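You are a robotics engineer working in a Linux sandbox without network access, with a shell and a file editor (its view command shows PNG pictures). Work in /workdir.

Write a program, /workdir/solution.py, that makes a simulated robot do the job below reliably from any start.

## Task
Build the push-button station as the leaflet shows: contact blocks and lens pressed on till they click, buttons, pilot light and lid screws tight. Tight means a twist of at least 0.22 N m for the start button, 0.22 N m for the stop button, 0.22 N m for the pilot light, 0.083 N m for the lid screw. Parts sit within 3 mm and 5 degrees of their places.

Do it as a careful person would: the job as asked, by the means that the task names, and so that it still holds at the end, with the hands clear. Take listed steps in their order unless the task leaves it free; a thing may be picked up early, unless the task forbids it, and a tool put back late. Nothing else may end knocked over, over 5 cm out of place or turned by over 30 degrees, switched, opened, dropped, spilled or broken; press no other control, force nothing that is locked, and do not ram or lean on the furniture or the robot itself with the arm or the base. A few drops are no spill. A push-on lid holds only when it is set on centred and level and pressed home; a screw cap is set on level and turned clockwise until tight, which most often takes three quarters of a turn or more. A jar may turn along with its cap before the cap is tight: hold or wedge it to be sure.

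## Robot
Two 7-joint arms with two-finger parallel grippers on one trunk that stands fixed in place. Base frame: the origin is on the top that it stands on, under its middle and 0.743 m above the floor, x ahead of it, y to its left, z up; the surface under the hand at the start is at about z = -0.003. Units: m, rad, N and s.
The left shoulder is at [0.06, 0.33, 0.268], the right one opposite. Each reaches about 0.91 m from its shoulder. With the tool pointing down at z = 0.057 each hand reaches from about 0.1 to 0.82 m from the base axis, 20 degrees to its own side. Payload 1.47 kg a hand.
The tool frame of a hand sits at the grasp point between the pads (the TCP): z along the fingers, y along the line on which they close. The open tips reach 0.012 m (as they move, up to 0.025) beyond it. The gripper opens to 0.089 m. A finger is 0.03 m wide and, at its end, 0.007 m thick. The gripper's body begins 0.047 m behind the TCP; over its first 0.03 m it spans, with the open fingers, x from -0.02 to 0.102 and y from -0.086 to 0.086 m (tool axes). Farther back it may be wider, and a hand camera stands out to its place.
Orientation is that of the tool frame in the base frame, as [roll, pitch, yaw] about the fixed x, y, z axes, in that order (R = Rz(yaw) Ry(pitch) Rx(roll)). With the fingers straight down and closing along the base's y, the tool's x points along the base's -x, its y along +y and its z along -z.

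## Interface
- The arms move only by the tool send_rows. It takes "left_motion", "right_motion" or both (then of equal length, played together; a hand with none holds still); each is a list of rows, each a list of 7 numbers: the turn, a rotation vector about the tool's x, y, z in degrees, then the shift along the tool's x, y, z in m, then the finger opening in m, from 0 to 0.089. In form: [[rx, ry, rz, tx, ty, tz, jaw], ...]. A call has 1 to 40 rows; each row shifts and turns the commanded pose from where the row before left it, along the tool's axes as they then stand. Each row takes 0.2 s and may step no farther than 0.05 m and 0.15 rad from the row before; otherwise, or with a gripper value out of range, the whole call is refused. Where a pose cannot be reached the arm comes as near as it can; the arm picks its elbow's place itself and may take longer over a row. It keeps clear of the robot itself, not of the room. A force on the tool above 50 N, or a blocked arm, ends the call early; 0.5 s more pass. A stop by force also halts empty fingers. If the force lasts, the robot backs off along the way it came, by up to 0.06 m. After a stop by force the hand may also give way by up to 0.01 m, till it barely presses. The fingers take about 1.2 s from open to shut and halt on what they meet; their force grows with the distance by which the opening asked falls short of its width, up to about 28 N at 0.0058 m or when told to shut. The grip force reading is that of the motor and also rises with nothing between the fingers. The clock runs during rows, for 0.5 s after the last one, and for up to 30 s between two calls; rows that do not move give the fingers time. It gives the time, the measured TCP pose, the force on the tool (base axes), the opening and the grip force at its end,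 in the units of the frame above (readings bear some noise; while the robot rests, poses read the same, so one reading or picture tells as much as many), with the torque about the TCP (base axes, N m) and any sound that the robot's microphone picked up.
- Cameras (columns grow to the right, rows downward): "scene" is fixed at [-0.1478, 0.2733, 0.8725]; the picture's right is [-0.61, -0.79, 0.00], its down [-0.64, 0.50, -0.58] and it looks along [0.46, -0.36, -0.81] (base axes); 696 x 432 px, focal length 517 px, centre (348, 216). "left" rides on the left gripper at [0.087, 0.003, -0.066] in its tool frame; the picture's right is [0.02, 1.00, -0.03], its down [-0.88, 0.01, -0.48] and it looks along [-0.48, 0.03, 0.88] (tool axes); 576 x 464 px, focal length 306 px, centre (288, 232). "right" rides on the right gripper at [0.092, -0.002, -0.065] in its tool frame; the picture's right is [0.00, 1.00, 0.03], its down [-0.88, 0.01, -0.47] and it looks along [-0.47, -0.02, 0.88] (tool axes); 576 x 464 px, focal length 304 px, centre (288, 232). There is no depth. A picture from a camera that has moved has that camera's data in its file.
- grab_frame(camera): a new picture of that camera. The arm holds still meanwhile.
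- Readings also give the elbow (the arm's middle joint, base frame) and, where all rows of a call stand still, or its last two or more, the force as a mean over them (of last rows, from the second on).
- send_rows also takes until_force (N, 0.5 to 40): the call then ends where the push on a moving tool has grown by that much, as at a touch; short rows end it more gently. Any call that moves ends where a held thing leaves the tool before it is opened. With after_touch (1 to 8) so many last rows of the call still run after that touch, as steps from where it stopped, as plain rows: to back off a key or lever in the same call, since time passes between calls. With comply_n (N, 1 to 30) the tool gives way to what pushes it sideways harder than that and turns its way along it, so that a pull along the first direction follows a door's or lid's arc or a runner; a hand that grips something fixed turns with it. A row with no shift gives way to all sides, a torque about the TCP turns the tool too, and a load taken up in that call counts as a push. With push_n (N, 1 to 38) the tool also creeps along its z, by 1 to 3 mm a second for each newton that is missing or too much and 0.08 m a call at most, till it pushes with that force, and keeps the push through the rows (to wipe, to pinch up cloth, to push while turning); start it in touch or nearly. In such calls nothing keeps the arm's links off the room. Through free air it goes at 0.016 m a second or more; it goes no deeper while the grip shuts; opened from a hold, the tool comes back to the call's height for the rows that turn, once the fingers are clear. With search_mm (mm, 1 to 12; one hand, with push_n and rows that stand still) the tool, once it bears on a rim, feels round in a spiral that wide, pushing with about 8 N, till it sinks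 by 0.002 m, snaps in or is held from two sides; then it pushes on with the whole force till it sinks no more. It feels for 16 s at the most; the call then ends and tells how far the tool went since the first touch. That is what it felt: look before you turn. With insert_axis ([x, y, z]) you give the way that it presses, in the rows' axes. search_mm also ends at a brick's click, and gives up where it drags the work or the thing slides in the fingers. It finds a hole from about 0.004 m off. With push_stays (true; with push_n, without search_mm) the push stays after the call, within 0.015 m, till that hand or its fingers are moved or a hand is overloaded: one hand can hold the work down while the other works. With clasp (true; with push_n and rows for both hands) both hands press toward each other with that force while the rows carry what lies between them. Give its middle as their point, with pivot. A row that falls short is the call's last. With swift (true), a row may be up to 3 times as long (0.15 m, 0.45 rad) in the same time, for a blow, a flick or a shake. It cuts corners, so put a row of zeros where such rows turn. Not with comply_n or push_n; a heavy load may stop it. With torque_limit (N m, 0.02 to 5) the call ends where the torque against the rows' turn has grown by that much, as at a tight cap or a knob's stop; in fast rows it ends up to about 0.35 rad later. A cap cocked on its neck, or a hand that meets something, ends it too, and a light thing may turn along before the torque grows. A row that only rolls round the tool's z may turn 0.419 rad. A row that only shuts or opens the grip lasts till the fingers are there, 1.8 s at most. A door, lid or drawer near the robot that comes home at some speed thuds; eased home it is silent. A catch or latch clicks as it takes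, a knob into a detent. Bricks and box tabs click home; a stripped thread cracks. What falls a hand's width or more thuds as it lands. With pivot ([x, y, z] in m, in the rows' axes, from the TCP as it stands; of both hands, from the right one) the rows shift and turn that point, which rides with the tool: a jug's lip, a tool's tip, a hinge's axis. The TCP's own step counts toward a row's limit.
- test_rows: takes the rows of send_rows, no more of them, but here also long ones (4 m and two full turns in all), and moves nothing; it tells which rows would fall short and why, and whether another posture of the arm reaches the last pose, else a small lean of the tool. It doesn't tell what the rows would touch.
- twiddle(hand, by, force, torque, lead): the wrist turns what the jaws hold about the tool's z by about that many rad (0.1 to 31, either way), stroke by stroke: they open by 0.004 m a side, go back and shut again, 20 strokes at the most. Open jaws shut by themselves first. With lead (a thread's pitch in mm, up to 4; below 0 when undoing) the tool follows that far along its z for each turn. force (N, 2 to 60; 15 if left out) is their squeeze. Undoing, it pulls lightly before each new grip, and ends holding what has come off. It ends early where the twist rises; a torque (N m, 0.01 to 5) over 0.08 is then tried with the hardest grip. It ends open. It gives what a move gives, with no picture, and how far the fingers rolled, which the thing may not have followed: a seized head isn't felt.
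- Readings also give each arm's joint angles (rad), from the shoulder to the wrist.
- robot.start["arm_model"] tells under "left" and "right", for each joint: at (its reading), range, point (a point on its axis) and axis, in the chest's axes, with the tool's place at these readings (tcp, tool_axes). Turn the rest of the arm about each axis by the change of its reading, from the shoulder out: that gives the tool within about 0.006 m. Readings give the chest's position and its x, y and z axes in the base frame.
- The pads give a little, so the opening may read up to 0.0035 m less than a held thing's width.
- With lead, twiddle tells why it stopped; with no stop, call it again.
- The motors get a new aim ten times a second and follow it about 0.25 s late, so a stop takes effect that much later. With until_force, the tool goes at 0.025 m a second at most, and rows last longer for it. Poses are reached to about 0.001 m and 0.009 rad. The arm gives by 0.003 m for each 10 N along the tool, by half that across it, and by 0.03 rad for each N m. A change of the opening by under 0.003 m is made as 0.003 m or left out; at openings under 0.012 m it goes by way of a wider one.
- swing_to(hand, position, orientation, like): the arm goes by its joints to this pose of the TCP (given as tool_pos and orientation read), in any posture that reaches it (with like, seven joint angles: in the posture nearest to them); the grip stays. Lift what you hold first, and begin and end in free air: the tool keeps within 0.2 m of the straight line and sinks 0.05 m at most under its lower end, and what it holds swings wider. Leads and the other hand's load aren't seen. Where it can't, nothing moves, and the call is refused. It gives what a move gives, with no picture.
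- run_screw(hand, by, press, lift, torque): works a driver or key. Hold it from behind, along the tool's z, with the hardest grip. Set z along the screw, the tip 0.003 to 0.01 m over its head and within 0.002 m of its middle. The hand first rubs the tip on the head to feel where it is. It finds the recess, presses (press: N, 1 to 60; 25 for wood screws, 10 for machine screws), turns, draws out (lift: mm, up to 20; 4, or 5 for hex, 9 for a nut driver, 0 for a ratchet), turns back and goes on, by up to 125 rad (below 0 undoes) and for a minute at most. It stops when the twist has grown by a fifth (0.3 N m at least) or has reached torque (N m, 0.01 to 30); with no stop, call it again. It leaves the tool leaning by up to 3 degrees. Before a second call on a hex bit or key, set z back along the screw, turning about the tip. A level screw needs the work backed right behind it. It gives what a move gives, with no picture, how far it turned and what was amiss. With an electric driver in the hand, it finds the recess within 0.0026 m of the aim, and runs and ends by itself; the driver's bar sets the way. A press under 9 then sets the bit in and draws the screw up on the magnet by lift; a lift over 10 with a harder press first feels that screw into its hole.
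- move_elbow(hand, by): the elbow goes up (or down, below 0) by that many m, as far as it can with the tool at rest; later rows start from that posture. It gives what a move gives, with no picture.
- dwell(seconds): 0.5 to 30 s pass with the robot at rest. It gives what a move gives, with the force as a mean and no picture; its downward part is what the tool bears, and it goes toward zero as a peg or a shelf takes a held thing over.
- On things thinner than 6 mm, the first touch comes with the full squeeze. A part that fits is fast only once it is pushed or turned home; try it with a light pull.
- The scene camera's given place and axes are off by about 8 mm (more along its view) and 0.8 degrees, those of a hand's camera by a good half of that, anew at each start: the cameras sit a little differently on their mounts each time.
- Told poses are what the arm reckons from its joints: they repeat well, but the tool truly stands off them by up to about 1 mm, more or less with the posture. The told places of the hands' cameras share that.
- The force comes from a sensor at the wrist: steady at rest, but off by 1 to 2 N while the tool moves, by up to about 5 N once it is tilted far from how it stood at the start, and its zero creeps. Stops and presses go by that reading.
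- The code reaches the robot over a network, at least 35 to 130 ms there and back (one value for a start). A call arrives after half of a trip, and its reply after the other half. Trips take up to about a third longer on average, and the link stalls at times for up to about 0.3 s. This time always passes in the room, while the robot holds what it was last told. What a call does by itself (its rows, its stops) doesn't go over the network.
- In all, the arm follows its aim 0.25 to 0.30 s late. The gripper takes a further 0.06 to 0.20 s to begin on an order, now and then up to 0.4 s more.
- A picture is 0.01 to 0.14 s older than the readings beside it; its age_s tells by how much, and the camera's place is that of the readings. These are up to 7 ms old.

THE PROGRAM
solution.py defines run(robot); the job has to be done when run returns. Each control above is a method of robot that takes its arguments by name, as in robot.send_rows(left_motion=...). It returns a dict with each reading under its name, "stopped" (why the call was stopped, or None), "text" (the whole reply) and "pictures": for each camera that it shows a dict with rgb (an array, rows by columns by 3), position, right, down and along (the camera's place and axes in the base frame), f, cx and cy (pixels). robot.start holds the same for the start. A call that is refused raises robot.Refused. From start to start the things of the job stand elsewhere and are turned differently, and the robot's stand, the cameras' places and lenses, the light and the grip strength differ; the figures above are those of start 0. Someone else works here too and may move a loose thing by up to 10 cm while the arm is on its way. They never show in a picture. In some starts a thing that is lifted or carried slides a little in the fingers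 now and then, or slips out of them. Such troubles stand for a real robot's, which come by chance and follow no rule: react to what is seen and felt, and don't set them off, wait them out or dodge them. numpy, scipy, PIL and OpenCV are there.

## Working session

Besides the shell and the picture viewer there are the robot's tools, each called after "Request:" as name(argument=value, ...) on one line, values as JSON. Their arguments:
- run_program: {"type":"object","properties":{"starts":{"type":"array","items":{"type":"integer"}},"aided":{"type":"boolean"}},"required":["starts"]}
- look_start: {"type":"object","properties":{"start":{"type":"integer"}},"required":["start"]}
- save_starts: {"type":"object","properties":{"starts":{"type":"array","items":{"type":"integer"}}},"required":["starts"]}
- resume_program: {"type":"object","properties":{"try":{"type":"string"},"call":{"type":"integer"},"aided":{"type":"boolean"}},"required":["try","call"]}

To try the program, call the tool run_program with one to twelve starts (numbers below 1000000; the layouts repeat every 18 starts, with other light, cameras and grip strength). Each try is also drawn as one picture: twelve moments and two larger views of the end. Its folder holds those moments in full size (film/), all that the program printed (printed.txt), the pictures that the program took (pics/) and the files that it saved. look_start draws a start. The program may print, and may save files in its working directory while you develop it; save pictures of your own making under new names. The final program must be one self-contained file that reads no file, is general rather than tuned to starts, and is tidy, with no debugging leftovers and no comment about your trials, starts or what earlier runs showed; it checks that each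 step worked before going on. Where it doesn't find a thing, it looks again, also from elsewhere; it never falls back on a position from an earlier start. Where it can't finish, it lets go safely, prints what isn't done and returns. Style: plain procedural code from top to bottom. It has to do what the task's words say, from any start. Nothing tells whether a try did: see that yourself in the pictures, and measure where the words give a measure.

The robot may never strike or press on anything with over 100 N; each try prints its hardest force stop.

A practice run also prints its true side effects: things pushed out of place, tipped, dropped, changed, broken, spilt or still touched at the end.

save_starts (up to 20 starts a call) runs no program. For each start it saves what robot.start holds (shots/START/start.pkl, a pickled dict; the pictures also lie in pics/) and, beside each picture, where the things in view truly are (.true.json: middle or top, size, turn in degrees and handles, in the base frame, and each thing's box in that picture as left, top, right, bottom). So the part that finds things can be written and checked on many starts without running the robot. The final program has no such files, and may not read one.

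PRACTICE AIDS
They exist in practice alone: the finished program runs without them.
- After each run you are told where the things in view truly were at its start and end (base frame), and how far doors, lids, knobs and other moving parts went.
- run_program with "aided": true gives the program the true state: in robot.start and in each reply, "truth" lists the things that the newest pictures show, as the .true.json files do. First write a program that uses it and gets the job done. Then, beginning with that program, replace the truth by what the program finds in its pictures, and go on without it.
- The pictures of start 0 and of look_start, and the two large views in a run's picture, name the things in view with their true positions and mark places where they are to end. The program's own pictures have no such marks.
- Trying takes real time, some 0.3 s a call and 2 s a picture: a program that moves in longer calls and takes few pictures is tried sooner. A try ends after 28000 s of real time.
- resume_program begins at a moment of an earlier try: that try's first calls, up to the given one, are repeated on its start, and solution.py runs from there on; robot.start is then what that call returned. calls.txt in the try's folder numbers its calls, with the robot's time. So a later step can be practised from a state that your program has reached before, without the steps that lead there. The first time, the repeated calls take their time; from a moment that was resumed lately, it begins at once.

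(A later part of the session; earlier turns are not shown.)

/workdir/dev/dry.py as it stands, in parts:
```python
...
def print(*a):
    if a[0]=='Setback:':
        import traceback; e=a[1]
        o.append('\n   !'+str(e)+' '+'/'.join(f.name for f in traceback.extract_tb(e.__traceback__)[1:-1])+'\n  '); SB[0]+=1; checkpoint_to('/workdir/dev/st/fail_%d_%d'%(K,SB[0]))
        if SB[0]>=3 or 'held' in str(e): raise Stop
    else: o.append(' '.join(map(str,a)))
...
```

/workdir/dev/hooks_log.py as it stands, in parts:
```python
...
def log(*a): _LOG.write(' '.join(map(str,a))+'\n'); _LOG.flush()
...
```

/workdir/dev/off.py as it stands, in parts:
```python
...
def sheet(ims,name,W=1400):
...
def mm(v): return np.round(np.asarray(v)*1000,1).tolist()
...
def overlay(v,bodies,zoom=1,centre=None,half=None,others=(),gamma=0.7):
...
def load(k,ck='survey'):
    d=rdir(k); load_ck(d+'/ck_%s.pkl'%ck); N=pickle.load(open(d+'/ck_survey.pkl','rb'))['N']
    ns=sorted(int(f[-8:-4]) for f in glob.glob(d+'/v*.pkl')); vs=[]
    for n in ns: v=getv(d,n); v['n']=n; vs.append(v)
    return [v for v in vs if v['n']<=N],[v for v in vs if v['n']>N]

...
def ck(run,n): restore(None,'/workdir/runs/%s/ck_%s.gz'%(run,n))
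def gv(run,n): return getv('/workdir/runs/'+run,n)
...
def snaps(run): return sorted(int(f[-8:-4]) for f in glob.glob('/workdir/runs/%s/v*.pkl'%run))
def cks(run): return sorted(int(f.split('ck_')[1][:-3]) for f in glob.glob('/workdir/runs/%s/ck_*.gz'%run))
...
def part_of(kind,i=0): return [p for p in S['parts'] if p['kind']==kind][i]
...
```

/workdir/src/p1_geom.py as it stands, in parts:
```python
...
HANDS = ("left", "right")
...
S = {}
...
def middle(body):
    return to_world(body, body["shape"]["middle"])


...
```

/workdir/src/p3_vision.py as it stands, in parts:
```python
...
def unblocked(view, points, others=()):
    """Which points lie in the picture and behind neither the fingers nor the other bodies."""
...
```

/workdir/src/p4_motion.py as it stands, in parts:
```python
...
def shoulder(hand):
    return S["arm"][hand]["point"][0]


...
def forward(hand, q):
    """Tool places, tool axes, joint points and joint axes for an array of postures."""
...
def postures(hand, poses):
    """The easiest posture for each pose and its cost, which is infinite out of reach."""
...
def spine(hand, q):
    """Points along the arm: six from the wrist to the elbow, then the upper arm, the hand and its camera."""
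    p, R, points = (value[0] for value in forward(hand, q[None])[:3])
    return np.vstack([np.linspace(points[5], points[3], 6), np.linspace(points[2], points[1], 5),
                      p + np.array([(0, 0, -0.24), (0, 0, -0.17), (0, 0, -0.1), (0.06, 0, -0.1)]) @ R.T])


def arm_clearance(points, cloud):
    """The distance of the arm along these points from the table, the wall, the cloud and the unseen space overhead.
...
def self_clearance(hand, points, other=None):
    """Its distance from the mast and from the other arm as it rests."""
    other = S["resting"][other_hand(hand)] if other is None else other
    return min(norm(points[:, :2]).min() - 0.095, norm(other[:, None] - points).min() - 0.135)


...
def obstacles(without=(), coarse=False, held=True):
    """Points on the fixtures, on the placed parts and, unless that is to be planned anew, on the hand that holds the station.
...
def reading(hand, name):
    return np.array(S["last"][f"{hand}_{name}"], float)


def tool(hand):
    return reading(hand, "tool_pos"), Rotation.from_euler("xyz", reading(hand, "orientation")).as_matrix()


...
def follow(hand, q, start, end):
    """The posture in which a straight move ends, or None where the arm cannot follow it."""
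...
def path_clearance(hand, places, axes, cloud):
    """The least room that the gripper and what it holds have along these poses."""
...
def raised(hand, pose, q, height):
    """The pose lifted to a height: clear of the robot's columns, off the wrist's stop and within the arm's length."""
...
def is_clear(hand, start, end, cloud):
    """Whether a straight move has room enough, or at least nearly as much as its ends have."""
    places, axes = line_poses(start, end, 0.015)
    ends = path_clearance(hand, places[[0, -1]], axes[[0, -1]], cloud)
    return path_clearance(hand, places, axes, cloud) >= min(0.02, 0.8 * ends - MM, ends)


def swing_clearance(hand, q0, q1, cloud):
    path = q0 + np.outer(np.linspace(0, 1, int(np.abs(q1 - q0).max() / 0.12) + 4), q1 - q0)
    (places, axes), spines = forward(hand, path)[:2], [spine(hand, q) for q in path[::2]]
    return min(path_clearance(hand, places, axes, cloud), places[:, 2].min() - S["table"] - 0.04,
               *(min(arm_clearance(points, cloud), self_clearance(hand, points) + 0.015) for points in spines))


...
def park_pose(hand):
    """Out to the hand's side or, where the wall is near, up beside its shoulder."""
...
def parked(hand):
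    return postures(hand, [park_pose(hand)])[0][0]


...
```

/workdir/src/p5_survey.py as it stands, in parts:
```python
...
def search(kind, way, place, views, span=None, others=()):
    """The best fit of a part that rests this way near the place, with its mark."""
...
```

```bash
cd /workdir && cat > lj.sh <<'E'
#!/bin/bash
# lj.sh run fromline toline : log with joints, no forces
sed -n "$2,$3p" /workdir/runs/$1/log.txt | grep -v "CHECKPOINT\|plancpu" | sed -E 's/ F \[[^]]*\] T \[[^]]*\] w [0-9.]+ g [0-9.]+//; s/, /,/g; s/send_rows/sr/; s/\{.position[^}]*\}//; s/ [0-9.]+\/[0-9]+ / /; s/\{\} //; s/.until_force.: /uf/; s/hand out of reach,approached as far as the arm can://' | cut -c1-${W:-190}
E
chmod +x lj.sh; ./lj.sh 055_start122 492 525; echo ...; ./lj.sh 055_start122 662 700
```

```text
381 snap left 1138
   # over red block [-0.2,0.3,0.6] seen
   # sits red block True 1 0.7
   # TRUE [('button box b',[280.0,-99.0,22.0],-81.0,0),('red contact ',[282.0,-85.0,17.0],-81.0,0)]
== install red block cpu 240
382 sr l 2 [281.9,-86.6,147.4] q [0.66,0.12,0.43,2.16,-0.06,0.88,-0.29]
383 swing_to l 0  [98.8,148.7,147.2] q [1.23,-0.49,-0.05,2.73,0.13,1.37,-2.74]
384 sr l 2 [63.9,176.9,102.7] q [1.3,-0.56,-0.03,2.92,0.18,1.23,-2.83]
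385 snap left 1150
   # refit red block [0.3,-0.3,-0.0] 0.0 0.76
   # take red block 5.53 left [30.6,226.7,2.8] grip [-23.8,-2.6,36.5] w 38.3 lean 31 31 to [342.4,351.7,3.0]
!! Setback: the left arm did not get through
== install red block cpu 252
386 sr l 6 [64.0,177.1,153.0] q [1.29,-0.68,-0.03,2.84,0.17,1.44,-2.8]
387 sr l 2 [64.2,176.7,102.1] q [1.31,-0.54,-0.03,2.91,0.18,1.23,-2.84]
388 snap left 1184
   # refit red block [0.1,0.1,-0.0] -0.0 0.76
   # take red block 7.88 left [30.6,226.9,2.8] grip [-24.2,28.6,16.7] w 33.4 lean 31 31 to [353.8,375.6,3.0]
389 sr l 4 [136.4,150.4,186.9] q [1.18,-0.49,-0.11,2.61,0.05,1.51,-2.81]
390 swing_to l 0  [126.7,148.7,187.0] q [1.06,-0.48,-0.04,2.61,0.15,1.52,0.28]
391 sr l 4 [53.8,209.8,91.9] q [1.15,-0.66,0.03,3.03,0.26,1.28,0.32]
392 sr l 1 [53.9,209.8,91.9] q [1.15,-0.66,0.03,3.03,0.26,1.28,0.32]
393 snap left 1199
   # refit red block [1.9,-2.3,-0.1] -0.6 0.44
394 sr l 1 {uf7} [55.4,207.6,72.1] q [1.16,-0.56,0.03,3.04,0.28,1.17,0.29]
395 sr l 5 {uf7.0} [55.4,207.2,31.4] q [1.18,-0.35,0.04,3.06,0.33,0.94,0.23]
396 sr l 5 {uf4.0} [55.0,206.9,27.3] q [1.18,-0.32,0.04,3.06,0.34,0.91,0.23]
397 sr l 1 [54.8,207.0,27.2] q [1.19,-0.32,0.04,3.06,0.34,0.91,0.22]
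!! Setback: the red block is not between the fingers
...
499 sr r 3 [73.5,212.5,72.1] q [1.15,0.51,0.11,2.04,1.25,0.97,-2.4]
500 sr r 3 [109.4,149.0,145.5] q [1.05,0.23,0.06,2.22,1.13,1.12,-2.34]
501 swing_to r 0  [345.5,405.5,144.5] q [1.07,0.84,0.16,1.35,1.3,0.31,-1.66]
502 sr r 3 [346.8,405.5,62.9] q [1.01,1.02,0.27,1.26,1.43,0.24,-1.9]
503 snap right 1430
   # inhand red block [-0.1,-0.3,-0.1] [0.0,0.3,-0.0] 0.56
504 sr r 4 {uf7.0} [346.4,405.8,26.8] q [1.0,1.11,0.3,1.2,1.46,0.22,-1.98]
505 sr r 8 {uf4.0} [346.8,406.4,22.2] q [1.0,1.12,0.31,1.19,1.46,0.23,-1.99] stopped in row 8 (right hand): TOUCH
506 sr r 1 [346.2,405.5,22.3] q [1.0,1.12,0.31,1.19,1.47,0.22,-1.99]
507 sr r 3 [346.8,405.3,83.2] q [1.01,0.97,0.26,1.29,1.37,0.25,-1.83]
508 snap right 1435
   # refit red block [-0.1,-0.5,-0.0] -0.1 0.7
   # take red block 8.37 left [342.3,436.3,0.7] grip [-23.9,0.0,29.2] w 36.2 lean 34 56 to [412.0,-14.0,-5.0]
509 swing_to r 0  [451.8,174.6,293.8] q [0.63,0.26,0.16,1.72,0.68,0.84,-1.55]
510 swing_to r 0  [391.4,-231.5,341.0] q [0.29,-0.45,0.0,2.15,0.0,1.44,-1.28]
511 swing_to r 0  [392.9,-536.9,348.4] q [-0.54,-0.29,-0.01,2.0,-0.0,1.43,-0.64]
512 swing_to r 0  [137.4,-763.6,347.9] q [-1.4,-0.13,0.0,1.84,0.0,1.43,0.0]
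!! Setback: the left arm did not get through
== install red block cpu 365
513 sr l 5 [3.2,213.0,147.9] q [1.94,-0.46,0.19,2.75,-0.01,1.54,2.82]
   # take red block 8.94 left [342.3,436.3,3.0] grip [-21.9,0.0,7.9] w 36.2 lean 12 12 to [412.0,4.7,3.0]
!! Setback: the left arm did not get through
== install red block cpu 384
514 sr l 5 [3.4,213.0,198.1] q [1.95,-0.55,0.18,2.66,-0.01,1.72,2.8]
   # take red block 2.88 left [342.3,436.3,3.0] grip [-17.5,-7.5,9.2] w 49.2 lean 0 0 to [478.4,308.4,3.0]
!! Setback: the left arm did not get through
== install red block cpu 411
515 sr l 6 [3.8,213.3,248.1] q [1.95,-0.6,0.16,2.54,-0.03,1.88,2.79]
   # take red block 2.9 left [342.3,436.3,3.0] grip [-24.6,21.0,16.7] w 33.4 lean 0 0 to [469.2,305.3,3.0]
!! Setback: the left arm did not get through
== install red block cpu 440
```

```bash
cd /workdir && sed -n 1,76p src/p4_motion.py | grep -v "^$"; sed -n 92,131p src/p4_motion.py | grep -v "^$"
```

```text
# ---------------------------------------------------------------- arms: kinematics and room
def load_arms(start):
    chest, axes = np.array(start["chest position"]), np.array(start["chest axes"]).T
    S["arm"] = {}
    for hand in HANDS:
        model = start["arm_model"][hand]
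        S["arm"][hand] = {"at": np.array(model["at"]), "range": np.array(model["range"]),
                          "point": np.array(model["point"]) @ axes.T + chest, "axis": unit(model["axis"]) @ axes.T,
                          "tcp": axes @ model["tcp"] + chest, "R": spin(rotvec(axes @ np.array(model["tool_axes"]).T))}
def shoulder(hand):
    return S["arm"][hand]["point"][0]
def from_columns(points):
    """The level distance from the nearest of the shoulders and the mast between them."""
    return np.min([norm(points[..., :2] - foot[:2]) for foot in (*map(shoulder, HANDS), 0 * EZ)], 0)
def other_hand(hand):
    return HANDS[1 - HANDS.index(hand)]
def forward(hand, q):
    """Tool places, tool axes, joint points and joint axes for an array of postures."""
    arm = S["arm"][hand]
    R, t, points, axes = np.tile(np.eye(3), (len(q), 1, 1)), np.zeros((len(q), 3)), [], []
    for i, (point, axis) in enumerate(zip(arm["point"], arm["axis"])):
        points.append(R @ point + t)
        axes.append(R @ axis)
        R = R @ spin(np.outer(q[:, i] - arm["at"][i], axis))
        t = points[-1] - R @ point
    return R @ arm["tcp"] + t, R @ arm["R"], np.stack(points, 1), np.stack(axes, 1)
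def inverse(hand, p, R, q, rounds=30, margin=0.02):
    """Postures with a high elbow for arrays of poses, starting from q, and what they miss by."""
    low, high = S["arm"][hand]["range"].T + [[margin], [-margin]]
    low = np.where((np.arange(7) == 5) & (q > 0), 2 * margin, low)
    for k in range(rounds):
        p0, R0, points, axes = forward(hand, q)
        miss = np.c_[p - p0, 0.3 * rotvec(R @ R0.transpose(0, 2, 1))][..., None]
        JT = np.concatenate([np.cross(axes, p0[:, None] - points), 0.3 * axes], 2)
        drift = (-q * [0, 0, 0.3, 0, 0.05, 0, 0] * (k < rounds - 8))[..., None]
        for _ in range(2):
            J = JT.transpose(0, 2, 1)
            step = (drift + JT @ np.linalg.solve(J @ JT + 1e-4 * np.eye(6), miss - J @ drift))[..., 0]
            JT = JT * ~((q <= low) & (step < 0) | (q >= high) & (step > 0))[..., None]
        q = np.clip(q + step / np.maximum(1, np.abs(step).max(1, keepdims=True) / 0.5), low, high)
    return q, norm(miss[..., 0])
def strain(hand, q):
    """A cost that grows as postures near a joint's stop, a stretched arm or a straight wrist."""
    low, high = S["arm"][hand]["range"].T
    slack = np.minimum(q - low, high - q)
    return (np.sum(np.maximum(0.45 - slack, 0) ** 2, 1) * 12 + np.abs(q[:, 2]) + 0.25 * np.abs(q[:, 4])
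            + 0.08 * np.abs(q[:, 6]) + 4 * np.maximum(0.9 - q[:, 3], 0) + 3 * np.maximum(0.45 - q[:, 5], 0)
            + np.maximum(-0.9 - q[:, 1], 0) + np.maximum(np.abs(q[:, 4]) - 1.3, 0))
def postures(hand, poses):
    """The easiest posture for each pose and its cost, which is infinite out of reach."""
    p, R = (np.array([pose[k] for pose in poses]) for k in (0, 1))
    wrist = p - 0.25 * R[:, :, 2] - shoulder(hand)
    swivel = np.arctan2(wrist[:, 1], wrist[:, 0]) * np.sign(S["arm"][hand]["axis"][0][2])
    seeds = np.repeat([[0, 0, 0, 2, 0, 1.2, roll] for roll in (-2.0, 0.0, 2.0)], len(p), axis=0)
    seeds[:, 0] = np.tile(swivel, 3)
    q, miss = inverse(hand, np.tile(p, (3, 1)), np.tile(R, (3, 1, 1)), seeds, margin=0.08)
    cost = (strain(hand, q) + (miss > 0.5 * MM) * (100 + 1000 * miss)).reshape(3, -1)
    return q.reshape(3, -1, 7)[cost.argmin(0), np.arange(len(p))], np.where(cost.min(0) < 100, cost.min(0), np.inf)
def over_table(p, R, jaw):
    return p[2] - S["table"] + lowest(gripper_boxes(jaw)[2:], R[2])
def clearance(p, R, jaw, cloud):
    """The gripper's distance from the cloud and the wall; the table counts for all but the fingers."""
    boxes, (normal, distance) = gripper_boxes(jaw), S["wall"]
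    least = min(over_table(p, R, jaw), distance - p @ normal + lowest(boxes, -normal @ R) - 0.05)
    local = (cloud - p) @ R
    local[:, 1] = np.abs(local[:, 1])
    local = local[(local[:, 1] < 0.13) & (np.abs(local[:, 0] - 0.03) < 0.12) & (local[:, 2] < 0.07)]
    for k, (low, high) in enumerate(boxes):
        out = np.maximum(low - local, local - high)
        gap = norm(np.maximum(out, 0)).min(initial=0.04)
        least = min(least, gap if k < 3 else gap - 4 * MM)
    return min(least, 0.036)
def spine(hand, q):
    """Points along the arm: six from the wrist to the elbow, then the upper arm, the hand and its camera."""
    p, R, points = (value[0] for value in forward(hand, q[None])[:3])
    return np.vstack([np.linspace(points[5], points[3], 6), np.linspace(points[2], points[1], 5),
                      p + np.array([(0, 0, -0.24), (0, 0, -0.17), (0, 0, -0.1), (0.06, 0, -0.1)]) @ R.T])
def arm_clearance(points, cloud):
    """The distance of the arm along these points from the table, the wall, the cloud and the unseen space overhead.
    The wrist bulges to one side."""
    forearm = np.vstack([points[:6], points[:2] + 0.035 * unit(np.cross(points[0] - points[11], points[12] - points[11]))])
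    tall = cloud[cloud[:, 2] > forearm[:, 2].min() - 0.11]
    return min(norm(tall[:, None] - forearm).min(initial=1.0), forearm[:, 2].min() - S["table"], 0.81 - forearm[:, 2].max(),
               S["wall"][1] - (forearm @ S["wall"][0]).max() - 0.03) - 0.06
def self_clearance(hand, points, other=None):
    """Its distance from the mast and from the other arm as it rests."""
    other = S["resting"][other_hand(hand)] if other is None else other
    return min(norm(points[:, :2]).min() - 0.095, norm(other[:, None] - points).min() - 0.135)
```

```bash
cd /workdir && export OMP_NUM_THREADS=1 OPENBLAS_NUM_THREADS=1; ./lj.sh 055_start122 636 660 | cut -c1-120; ./lj.sh 055_start122 768 780 | cut -c1-120; cat > dev/x1.py <<'E'
exec(open('/workdir/dev/off.py').read())
run='055_start122'
ck(run,513); hand='left'; print(S['wall'],shoulder(hand),park_pose(hand)[0],parked(hand).round(2))
def dbg(hand,p,R):
    cloud, start, q0 = obstacles(coarse=True), tool(hand), reading(hand, "joint angles")
    q1 = postures(hand, [(p, R)])[0][0]; print(q0.round(2),q1.round(2))
    for height in (0.09, 0.15,  0.25, 0.32, 0.39):
        over_start, over_goal = raised(hand, start, q0, S["table"] + height), raised(hand, (p, R), q1, S["table"] + height)
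        qa, qb = follow(hand, q0, start, over_start), follow(hand, q1, (p, R), over_goal)
        out=[height,mm(over_start[0]),qa is not None,qb is not None,is_clear(hand, start, over_start, cloud),is_clear(hand, over_goal, (p, R), cloud)]
        qa = q0 if qa is None else qa
        if qb is not None:
            for share in (1,.5,.3,0):
                via=qa+share*(qb-qa)
                if share<1: via[1:6] = -0.45, 0, 2.15, 0, 1.44
                out.append(mm([swing_clearance(hand,qa,via,cloud),swing_clearance(hand,via,qb,cloud)]))
        print(*out)
dbg(hand,*park_pose(hand))
q0=reading(hand,'joint angles'); cloud=obstacles(coarse=True)
for j in np.arange(1.95,0.8,-0.15):
    q=q0.copy(); q[0]=j; sp=spine(hand,q); p,R=forward(hand,q[None])[:2]; print(round(j,2),mm([path_clearance(hand,p,R,cloud),arm_clearance(sp,cloud),self_clearance(hand,sp)]),mm(sp[0]))
E
python3 dev/x1.py
```

```text
478 snap left 1359
479 sr l 3 [110.4,149.0,247.4] q [1.2,-0.62,-0.11,2.52,0.13,1.69,-2.73]
480 swing_to l 0  [134.5,154.2,247.1] q [1.26,-0.81,-0.09,2.61,-0.02,1.58,0.16]
481 sr l 3 [76.5,154.7,187.5] q [1.32,-0.87,0.04,2.81,0.11,1.43,0.27]
482 snap left 1363
483 swing_to l 0  [67.2,165.2,187.4] q [1.96,-0.73,-0.06,2.76,-0.27,1.55,2.44]
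484 sr l 4 [-4.5,192.1,72.1] q [2.04,-0.41,0.16,2.92,-0.08,1.1,2.92]
485 snap left 1370
486 swing_to l 0  [-33.4,181.1,68.1] q [2.09,-0.23,0.08,2.8,-0.02,1.1,2.35]
   # inspect red block [44.9,224.5,2.6] 0.71 [44.6,224.6,2.8] [-1.0,-0.0,0.0] cpu 4.4
487 sr l 5 [-5.5,190.8,102.8] q [2.0,-0.52,0.2,2.89,-0.04,1.23,2.87]
488 snap left 1398
489 swing_to l 0  [3.1,212.7,98.1] q [1.96,-0.32,0.19,2.81,-0.02,1.34,2.86]
   # refit red block [0.2,0.1,-0.0] 0.1 0.8
   # take red block 8.13 right [44.8,224.7,2.8] grip [-22.1,31.5,16.7] w 33.4 lean 55 55 to [360.7,437.2,3.0]
490 swing_to r 0  [514.5,-307.2,251.6] q [-0.22,0.04,0.02,1.98,0.53,1.34,-1.14]
491 swing_to r 0  [149.5,149.5,185.1] q [1.03,0.2,-0.02,2.12,1.04,1.24,-2.27]
492 sr r 4 [74.2,212.3,87.8] q [1.14,0.47,0.11,2.04,1.23,0.98,-2.37]
493 sr r 1 [74.4,212.5,87.9] q [1.14,0.47,0.11,2.04,1.23,0.98,-2.37]
494 snap right 1420
   # refit red block [0.2,0.3,-0.0] 0.1 0.72
495 sr r 1 {uf7} [74.6,213.0,67.8] q [1.17,0.52,0.08,2.03,1.26,0.98,-2.42]
496 sr r 5 {uf7.0} [73.4,213.3,26.8] q [1.16,0.62,0.1,2.0,1.3,0.94,-2.49]
497 sr r 4 {uf4.0} [73.6,213.5,22.1] q [1.16,0.64,0.1,1.99,1.3,0.94,-2.5]
563 sr l 1 [4.9,212.1,347.9] q [1.94,-0.6,0.15,2.26,-0.06,2.16,2.75]
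   # take red block 10.38 left [350.7,408.5,3.1] grip [-19.2,0.0,12.7] w 36.2 lean 0 0 to [412.0,4.7,3.0]
!! Setback: the left arm did not get through
!! Stopped: a step failed again and again
== park  cpu 561
564 sr l 1 [4.8,212.1,347.9] q [1.94,-0.6,0.15,2.26,-0.05,2.16,2.75]
!! Not done: red block,black grommet,white grommet,lid,green plate,red plate,white plate,start button,pilot button,stop 
(array([0.9961947 , 0.08715574, 0.        ]), np.float64(0.7026658714709813)) [0.060067 0.330106 0.2682  ] [0.1364722  0.76342141 0.3482    ] [-1.4  -0.13  0.    1.84 -0.    1.43 -0.  ]
[ 1.94 -0.46  0.19  2.75 -0.01  1.54  2.82] [-1.4  -0.13  0.    1.84 -0.    1.43 -0.  ]
0.09 [3.2, 213.0, 147.9] True True True True [-45.0, 36.0] [-47.4, 36.0] [-62.4, 36.0] [-5.8, -60.9]
0.15 [3.2, 213.0, 147.9] True True True True [-45.0, 36.0] [-47.4, 36.0] [-62.4, 36.0] [-5.8, -60.9]
0.25 [79.3, 149.1, 247.3] True True True True [-47.6, 36.0] [-47.6, 36.0] [-47.6, 36.0] [-58.8, -51.7]
0.32 [79.7, 148.8, 317.3] True True False True [-48.0, 36.0] [-48.0, 36.0] [-48.0, 36.0] [-53.0, -45.8]
0.39 [79.7, 148.8, 387.3] True True False True [-48.0, 36.0] [-48.0, 36.0] [-48.0, 36.0] [-49.3, -48.6]
1.95 [23.3, 69.8, 36.6] [-67.7, 142.5, 386.2]
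1.8 [-4.0, 48.4, -2.9] [-38.2, 125.5, 386.2]
1.65 [-4.0, 37.5, -33.7] [-6.6, 113.1, 386.2]
1.5 [-4.0, 32.7, -38.0] [26.6, 105.6, 386.2]
1.35 [-4.0, 28.4, -11.5] [60.5, 103.1, 386.2]
1.2 [6.7, 36.4, 26.8] [94.5, 105.7, 386.2]
1.05 [20.8, 51.3, 68.4] [127.6, 113.4, 386.2]
0.9 [20.8, 74.8, 108.0] [159.2, 125.9, 386.2]
```

```bash
cd /workdir && export OMP_NUM_THREADS=1 OPENBLAS_NUM_THREADS=1; python3 - <<'E'
import os,re
for run in sorted(os.listdir('runs')):
    if run[:3] not in ('052','053','054','055'): continue
    cur='survey'; out={}
    for l in open('runs/%s/log.txt'%run):
        if l.startswith('=='): cur=l[3:l.index('cpu')].strip()
        m=re.search(r' q \[(-?[\d.]+)',l)
        if m and float(m[1])>1.42: out[cur]=max(out.get(cur,0),float(m[1]))
    if out: print(run,out)
E
cat > dev/x1.py <<'E'
exec(open('/workdir/dev/off.py').read())
for run in sorted(os.listdir('runs')):
    if run[:3] not in ('053','054','055'): continue
    ck(run,cks(run)[0]); z=[]
    for f in sorted(glob.glob('runs/%s/t*.pkl'%run))[:25]:
        z+=[t['foot_top_z'][0] for t in pickle.load(open(f,'rb')) if 'driver' not in t['name']]
    z=np.mean([v for v in z if v<np.median(z)+0.0015])
    print(run[9:],mm([S['level'][h]-z for h in HANDS]),end=' ')
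run='055_start122'; print(); print(snaps(run)[:62])
ck(run,cks(run)[0]); lid=part_of('lid')
vs=[(n,gv(run,n)) for n in snaps(run) if n<=51]
near=[(n,v) for n,v in vs if unblocked(v,middle(lid)[None]).all()]; print([n for n,v in near])
sheet([cv2.resize(overlay(v,[lid]),None,fx=0.6,fy=0.6) for n,v in near[-8:]],'a')
E
python3 dev/x1.py; sed -n 44,54p runs/055_start122/log.txt | cut -c1-100
```

```text
052_start53 {'survey': 2.37, 'install pilot button': 1.49}
052_start55 {'install white grommet': 2.12, 'install white plate': 1.56}
052_start56 {'install white plate': 1.56}
052_start65 {'install blue block': 1.53, 'place_station': 2.04, 'install black grommet': 1.91, 'install white grommet': 1.83}
052_start68 {'install white block': 2.67}
052_start69 {'survey': 1.65, 'install pilot button': 1.59}
053_start67 {'install red block': 1.96}
053_start70 {'survey': 1.44}
053_start74 {'install screw': 2.68}
053_start76 {'install green block': 2.02}
053_start83 {'install blue block': 1.8, 'place_station': 1.78, 'install pilot button': 1.55}
053_start86 {'install white block': 1.93}
054_start100 {'install white grommet': 1.46}
054_start107 {'install start button': 1.45, 'install screw': 1.53}
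054_start92 {'survey': 1.52}
054_start93 {'install blue block': 2.22}
054_start96 {'survey': 1.53, 'calibrate': 2.11}
054_start99 {'install red block': 1.59}
055_start112 {'survey': 1.58}
055_start116 {'tighten_button start button': 1.44, 'tighten_button pilot button': 1.44}
055_start119 {'install blue block': 1.62, 'install green block': 1.64, 'install pilot button': 1.52}
055_start122 {'calibrate': 1.94, 'install white block': 2.5, 'install red block': 2.61, 'park': 1.94}
055_start99 {'install screw': 2.4}
59 [1.1, 1.6] 67 [0.5, 0.6] 70 [1.5, 1.1] 73 [0.9, 0.9] 74 [0.8, 0.7] 76 [0.5, 0.2] 80 [0.6, 1.0] 83 [0.7, 2.4] 84 [0.7, 0.3] 86 [1.9, 1.5] 100 [0.8, 1.2] 105 [0.1, 0.0] 107 [1.0, 0.3] 90 [1.5, 0.7] 92 [0.6, 0.2] 93 [0.9, 0.6] 94 [-0.1, 0.2] 96 [0.2, 0.7] 97 [0.6, 0.6] 99 [0.6, 1.1] 109 [0.9, 0.2] 112 [0.5, 0.4] 113 [1.2, 1.7] 116 [0.2, 1.1] 119 [1.0, 1.1] 120 [0.9, 0.4] 121 [0.8, 0.4] 122 [4.0, 1.6] 124 [1.1, 1.1] 99 [0.8, 0.8] 
[3, 5, 7, 9, 12, 14, 16, 18, 21, 23, 25, 27, 32, 34, 36, 38, 44, 51, 55, 57, 59, 61, 66, 68, 70, 72, 74, 76, 81, 83, 85, 87, 89, 94, 96, 98, 100, 102, 104, 106, 108, 113, 115, 117, 123, 125, 127, 133, 137, 146, 151, 156, 165, 174, 181, 190, 195, 198, 207, 212, 215, 224]
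[3, 5, 7, 9, 16, 21, 23, 25, 27, 32]
43 98.7/163 send_rows l 3 {} [-98.7, 218.5, 268.0] F [-0.6, -0.1, 0.4] T [0.04, -0.12, -0.04] w 0.08
44 snap left 163
45 100.3/164 send_rows l 3 {} [-80.5, 186.5, 337.7] F [-0.5, -0.3, 0.2] T [0.06, -0.09, -0.06] w 0.0
46 102.5/165 swing_to l 0 {'position': [0.173, 0.169, 0.326]} [173.3, 169.7, 325.7] F [-0.4, -0.1, 0
47 104.8/167 swing_to l 0 {'position': [0.247, 0.417, 0.322]} [246.4, 417.8, 322.4] F [-0.5, 0.1, 0.
48 107.1/168 swing_to l 0 {'position': [0.01, 0.556, 0.327]} [9.0, 556.5, 327.5] F [-0.6, 0.2, 0.2] 
49 109.2/169 swing_to l 0 {'position': [-0.21, 0.35, 0.337]} [-210.2, 349.1, 337.0] F [-0.6, 0.2, 0.
50 110.5/169 send_rows l 3 {} [-209.6, 350.3, 245.3] F [-0.4, 0.4, 0.2] T [-0.03, 0.02, -0.01] w 0.0
51 snap left 170
!! Setback: the lid was not found
52 115.6/189 send_rows l 1 {} [-209.2, 350.3, 267.6] F [-0.7, 0.3, 0.4] T [-0.01, 0.0, 0.01] w 0.088
```

View /workdir/v/a.png

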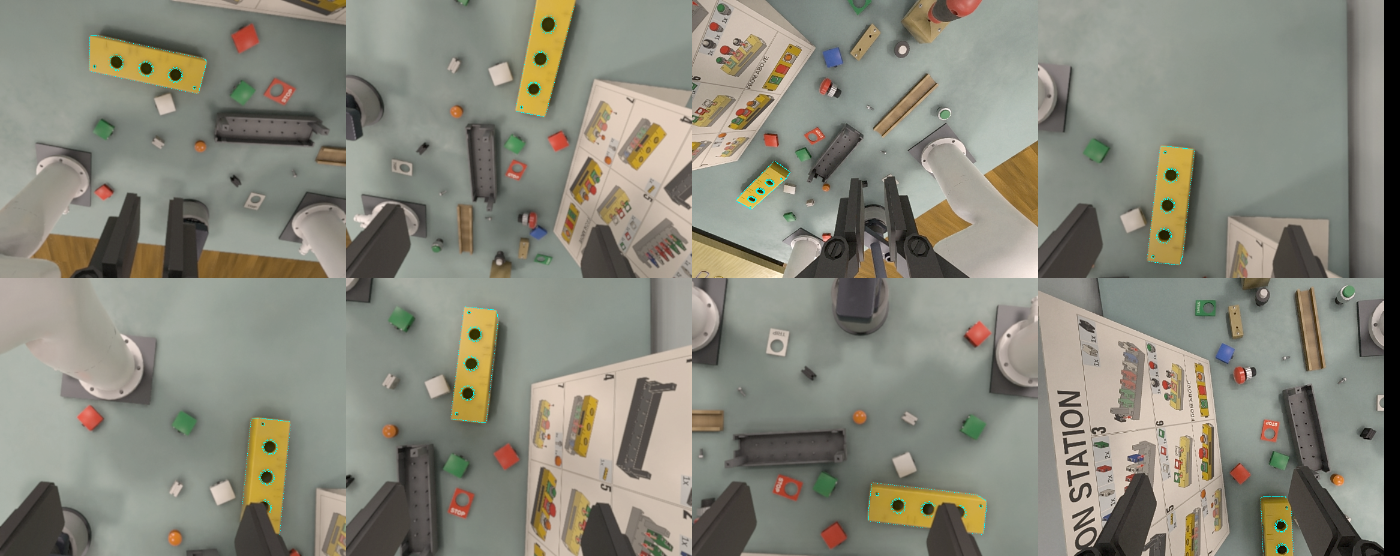

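```bash
cd /workdir && wc -l src/*.py
```

```text
## context 11
grommets: taps instead of search_mm; refit has rivals (tracked for station); lose() replaces forget(); drive = find_recess + quarter_turns. dev/t30.py (station refit), t35.py (small refit)
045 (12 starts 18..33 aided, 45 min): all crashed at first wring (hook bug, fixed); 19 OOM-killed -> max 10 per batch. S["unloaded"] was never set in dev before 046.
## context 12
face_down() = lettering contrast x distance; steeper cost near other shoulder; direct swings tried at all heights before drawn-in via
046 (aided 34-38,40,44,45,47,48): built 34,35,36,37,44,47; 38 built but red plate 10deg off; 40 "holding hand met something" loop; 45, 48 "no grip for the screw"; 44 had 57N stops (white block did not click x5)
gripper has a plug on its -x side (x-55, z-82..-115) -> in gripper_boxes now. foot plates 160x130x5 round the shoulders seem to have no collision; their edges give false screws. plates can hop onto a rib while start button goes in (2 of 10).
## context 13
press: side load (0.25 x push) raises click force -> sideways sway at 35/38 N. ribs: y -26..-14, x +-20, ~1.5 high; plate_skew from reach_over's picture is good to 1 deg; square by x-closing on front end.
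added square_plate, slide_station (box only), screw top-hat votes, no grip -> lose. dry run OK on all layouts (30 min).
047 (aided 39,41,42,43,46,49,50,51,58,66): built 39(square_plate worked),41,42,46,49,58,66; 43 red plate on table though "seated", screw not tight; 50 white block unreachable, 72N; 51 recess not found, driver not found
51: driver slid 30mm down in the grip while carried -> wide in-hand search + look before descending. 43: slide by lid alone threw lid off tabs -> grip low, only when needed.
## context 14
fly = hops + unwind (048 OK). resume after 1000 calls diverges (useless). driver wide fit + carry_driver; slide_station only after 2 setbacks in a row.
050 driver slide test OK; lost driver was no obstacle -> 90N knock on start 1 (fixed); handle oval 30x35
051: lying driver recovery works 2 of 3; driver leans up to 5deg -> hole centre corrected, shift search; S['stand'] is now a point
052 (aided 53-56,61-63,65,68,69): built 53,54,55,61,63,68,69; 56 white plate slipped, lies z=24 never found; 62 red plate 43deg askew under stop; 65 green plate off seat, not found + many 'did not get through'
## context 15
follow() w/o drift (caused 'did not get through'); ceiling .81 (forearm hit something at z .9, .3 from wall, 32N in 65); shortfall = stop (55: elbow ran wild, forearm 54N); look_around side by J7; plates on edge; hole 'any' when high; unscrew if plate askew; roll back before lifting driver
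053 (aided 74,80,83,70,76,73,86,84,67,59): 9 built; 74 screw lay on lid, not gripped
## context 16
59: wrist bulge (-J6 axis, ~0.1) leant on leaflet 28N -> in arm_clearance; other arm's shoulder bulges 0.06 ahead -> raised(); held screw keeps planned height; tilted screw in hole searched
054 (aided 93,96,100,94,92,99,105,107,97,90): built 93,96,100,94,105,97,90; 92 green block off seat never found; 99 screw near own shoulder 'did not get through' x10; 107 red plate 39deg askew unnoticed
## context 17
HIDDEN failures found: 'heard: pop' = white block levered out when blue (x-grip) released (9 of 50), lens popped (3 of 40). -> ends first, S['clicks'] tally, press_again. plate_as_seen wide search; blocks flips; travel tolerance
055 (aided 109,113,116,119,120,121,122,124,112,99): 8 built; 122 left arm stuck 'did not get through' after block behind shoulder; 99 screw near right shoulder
   225 src/p1_geom.py
   109 src/p2_parts.py
   270 src/p3_vision.py
   409 src/p4_motion.py
   522 src/p5_survey.py
   419 src/p6_handle.py
   662 src/p7_task.py
  2616 total
```

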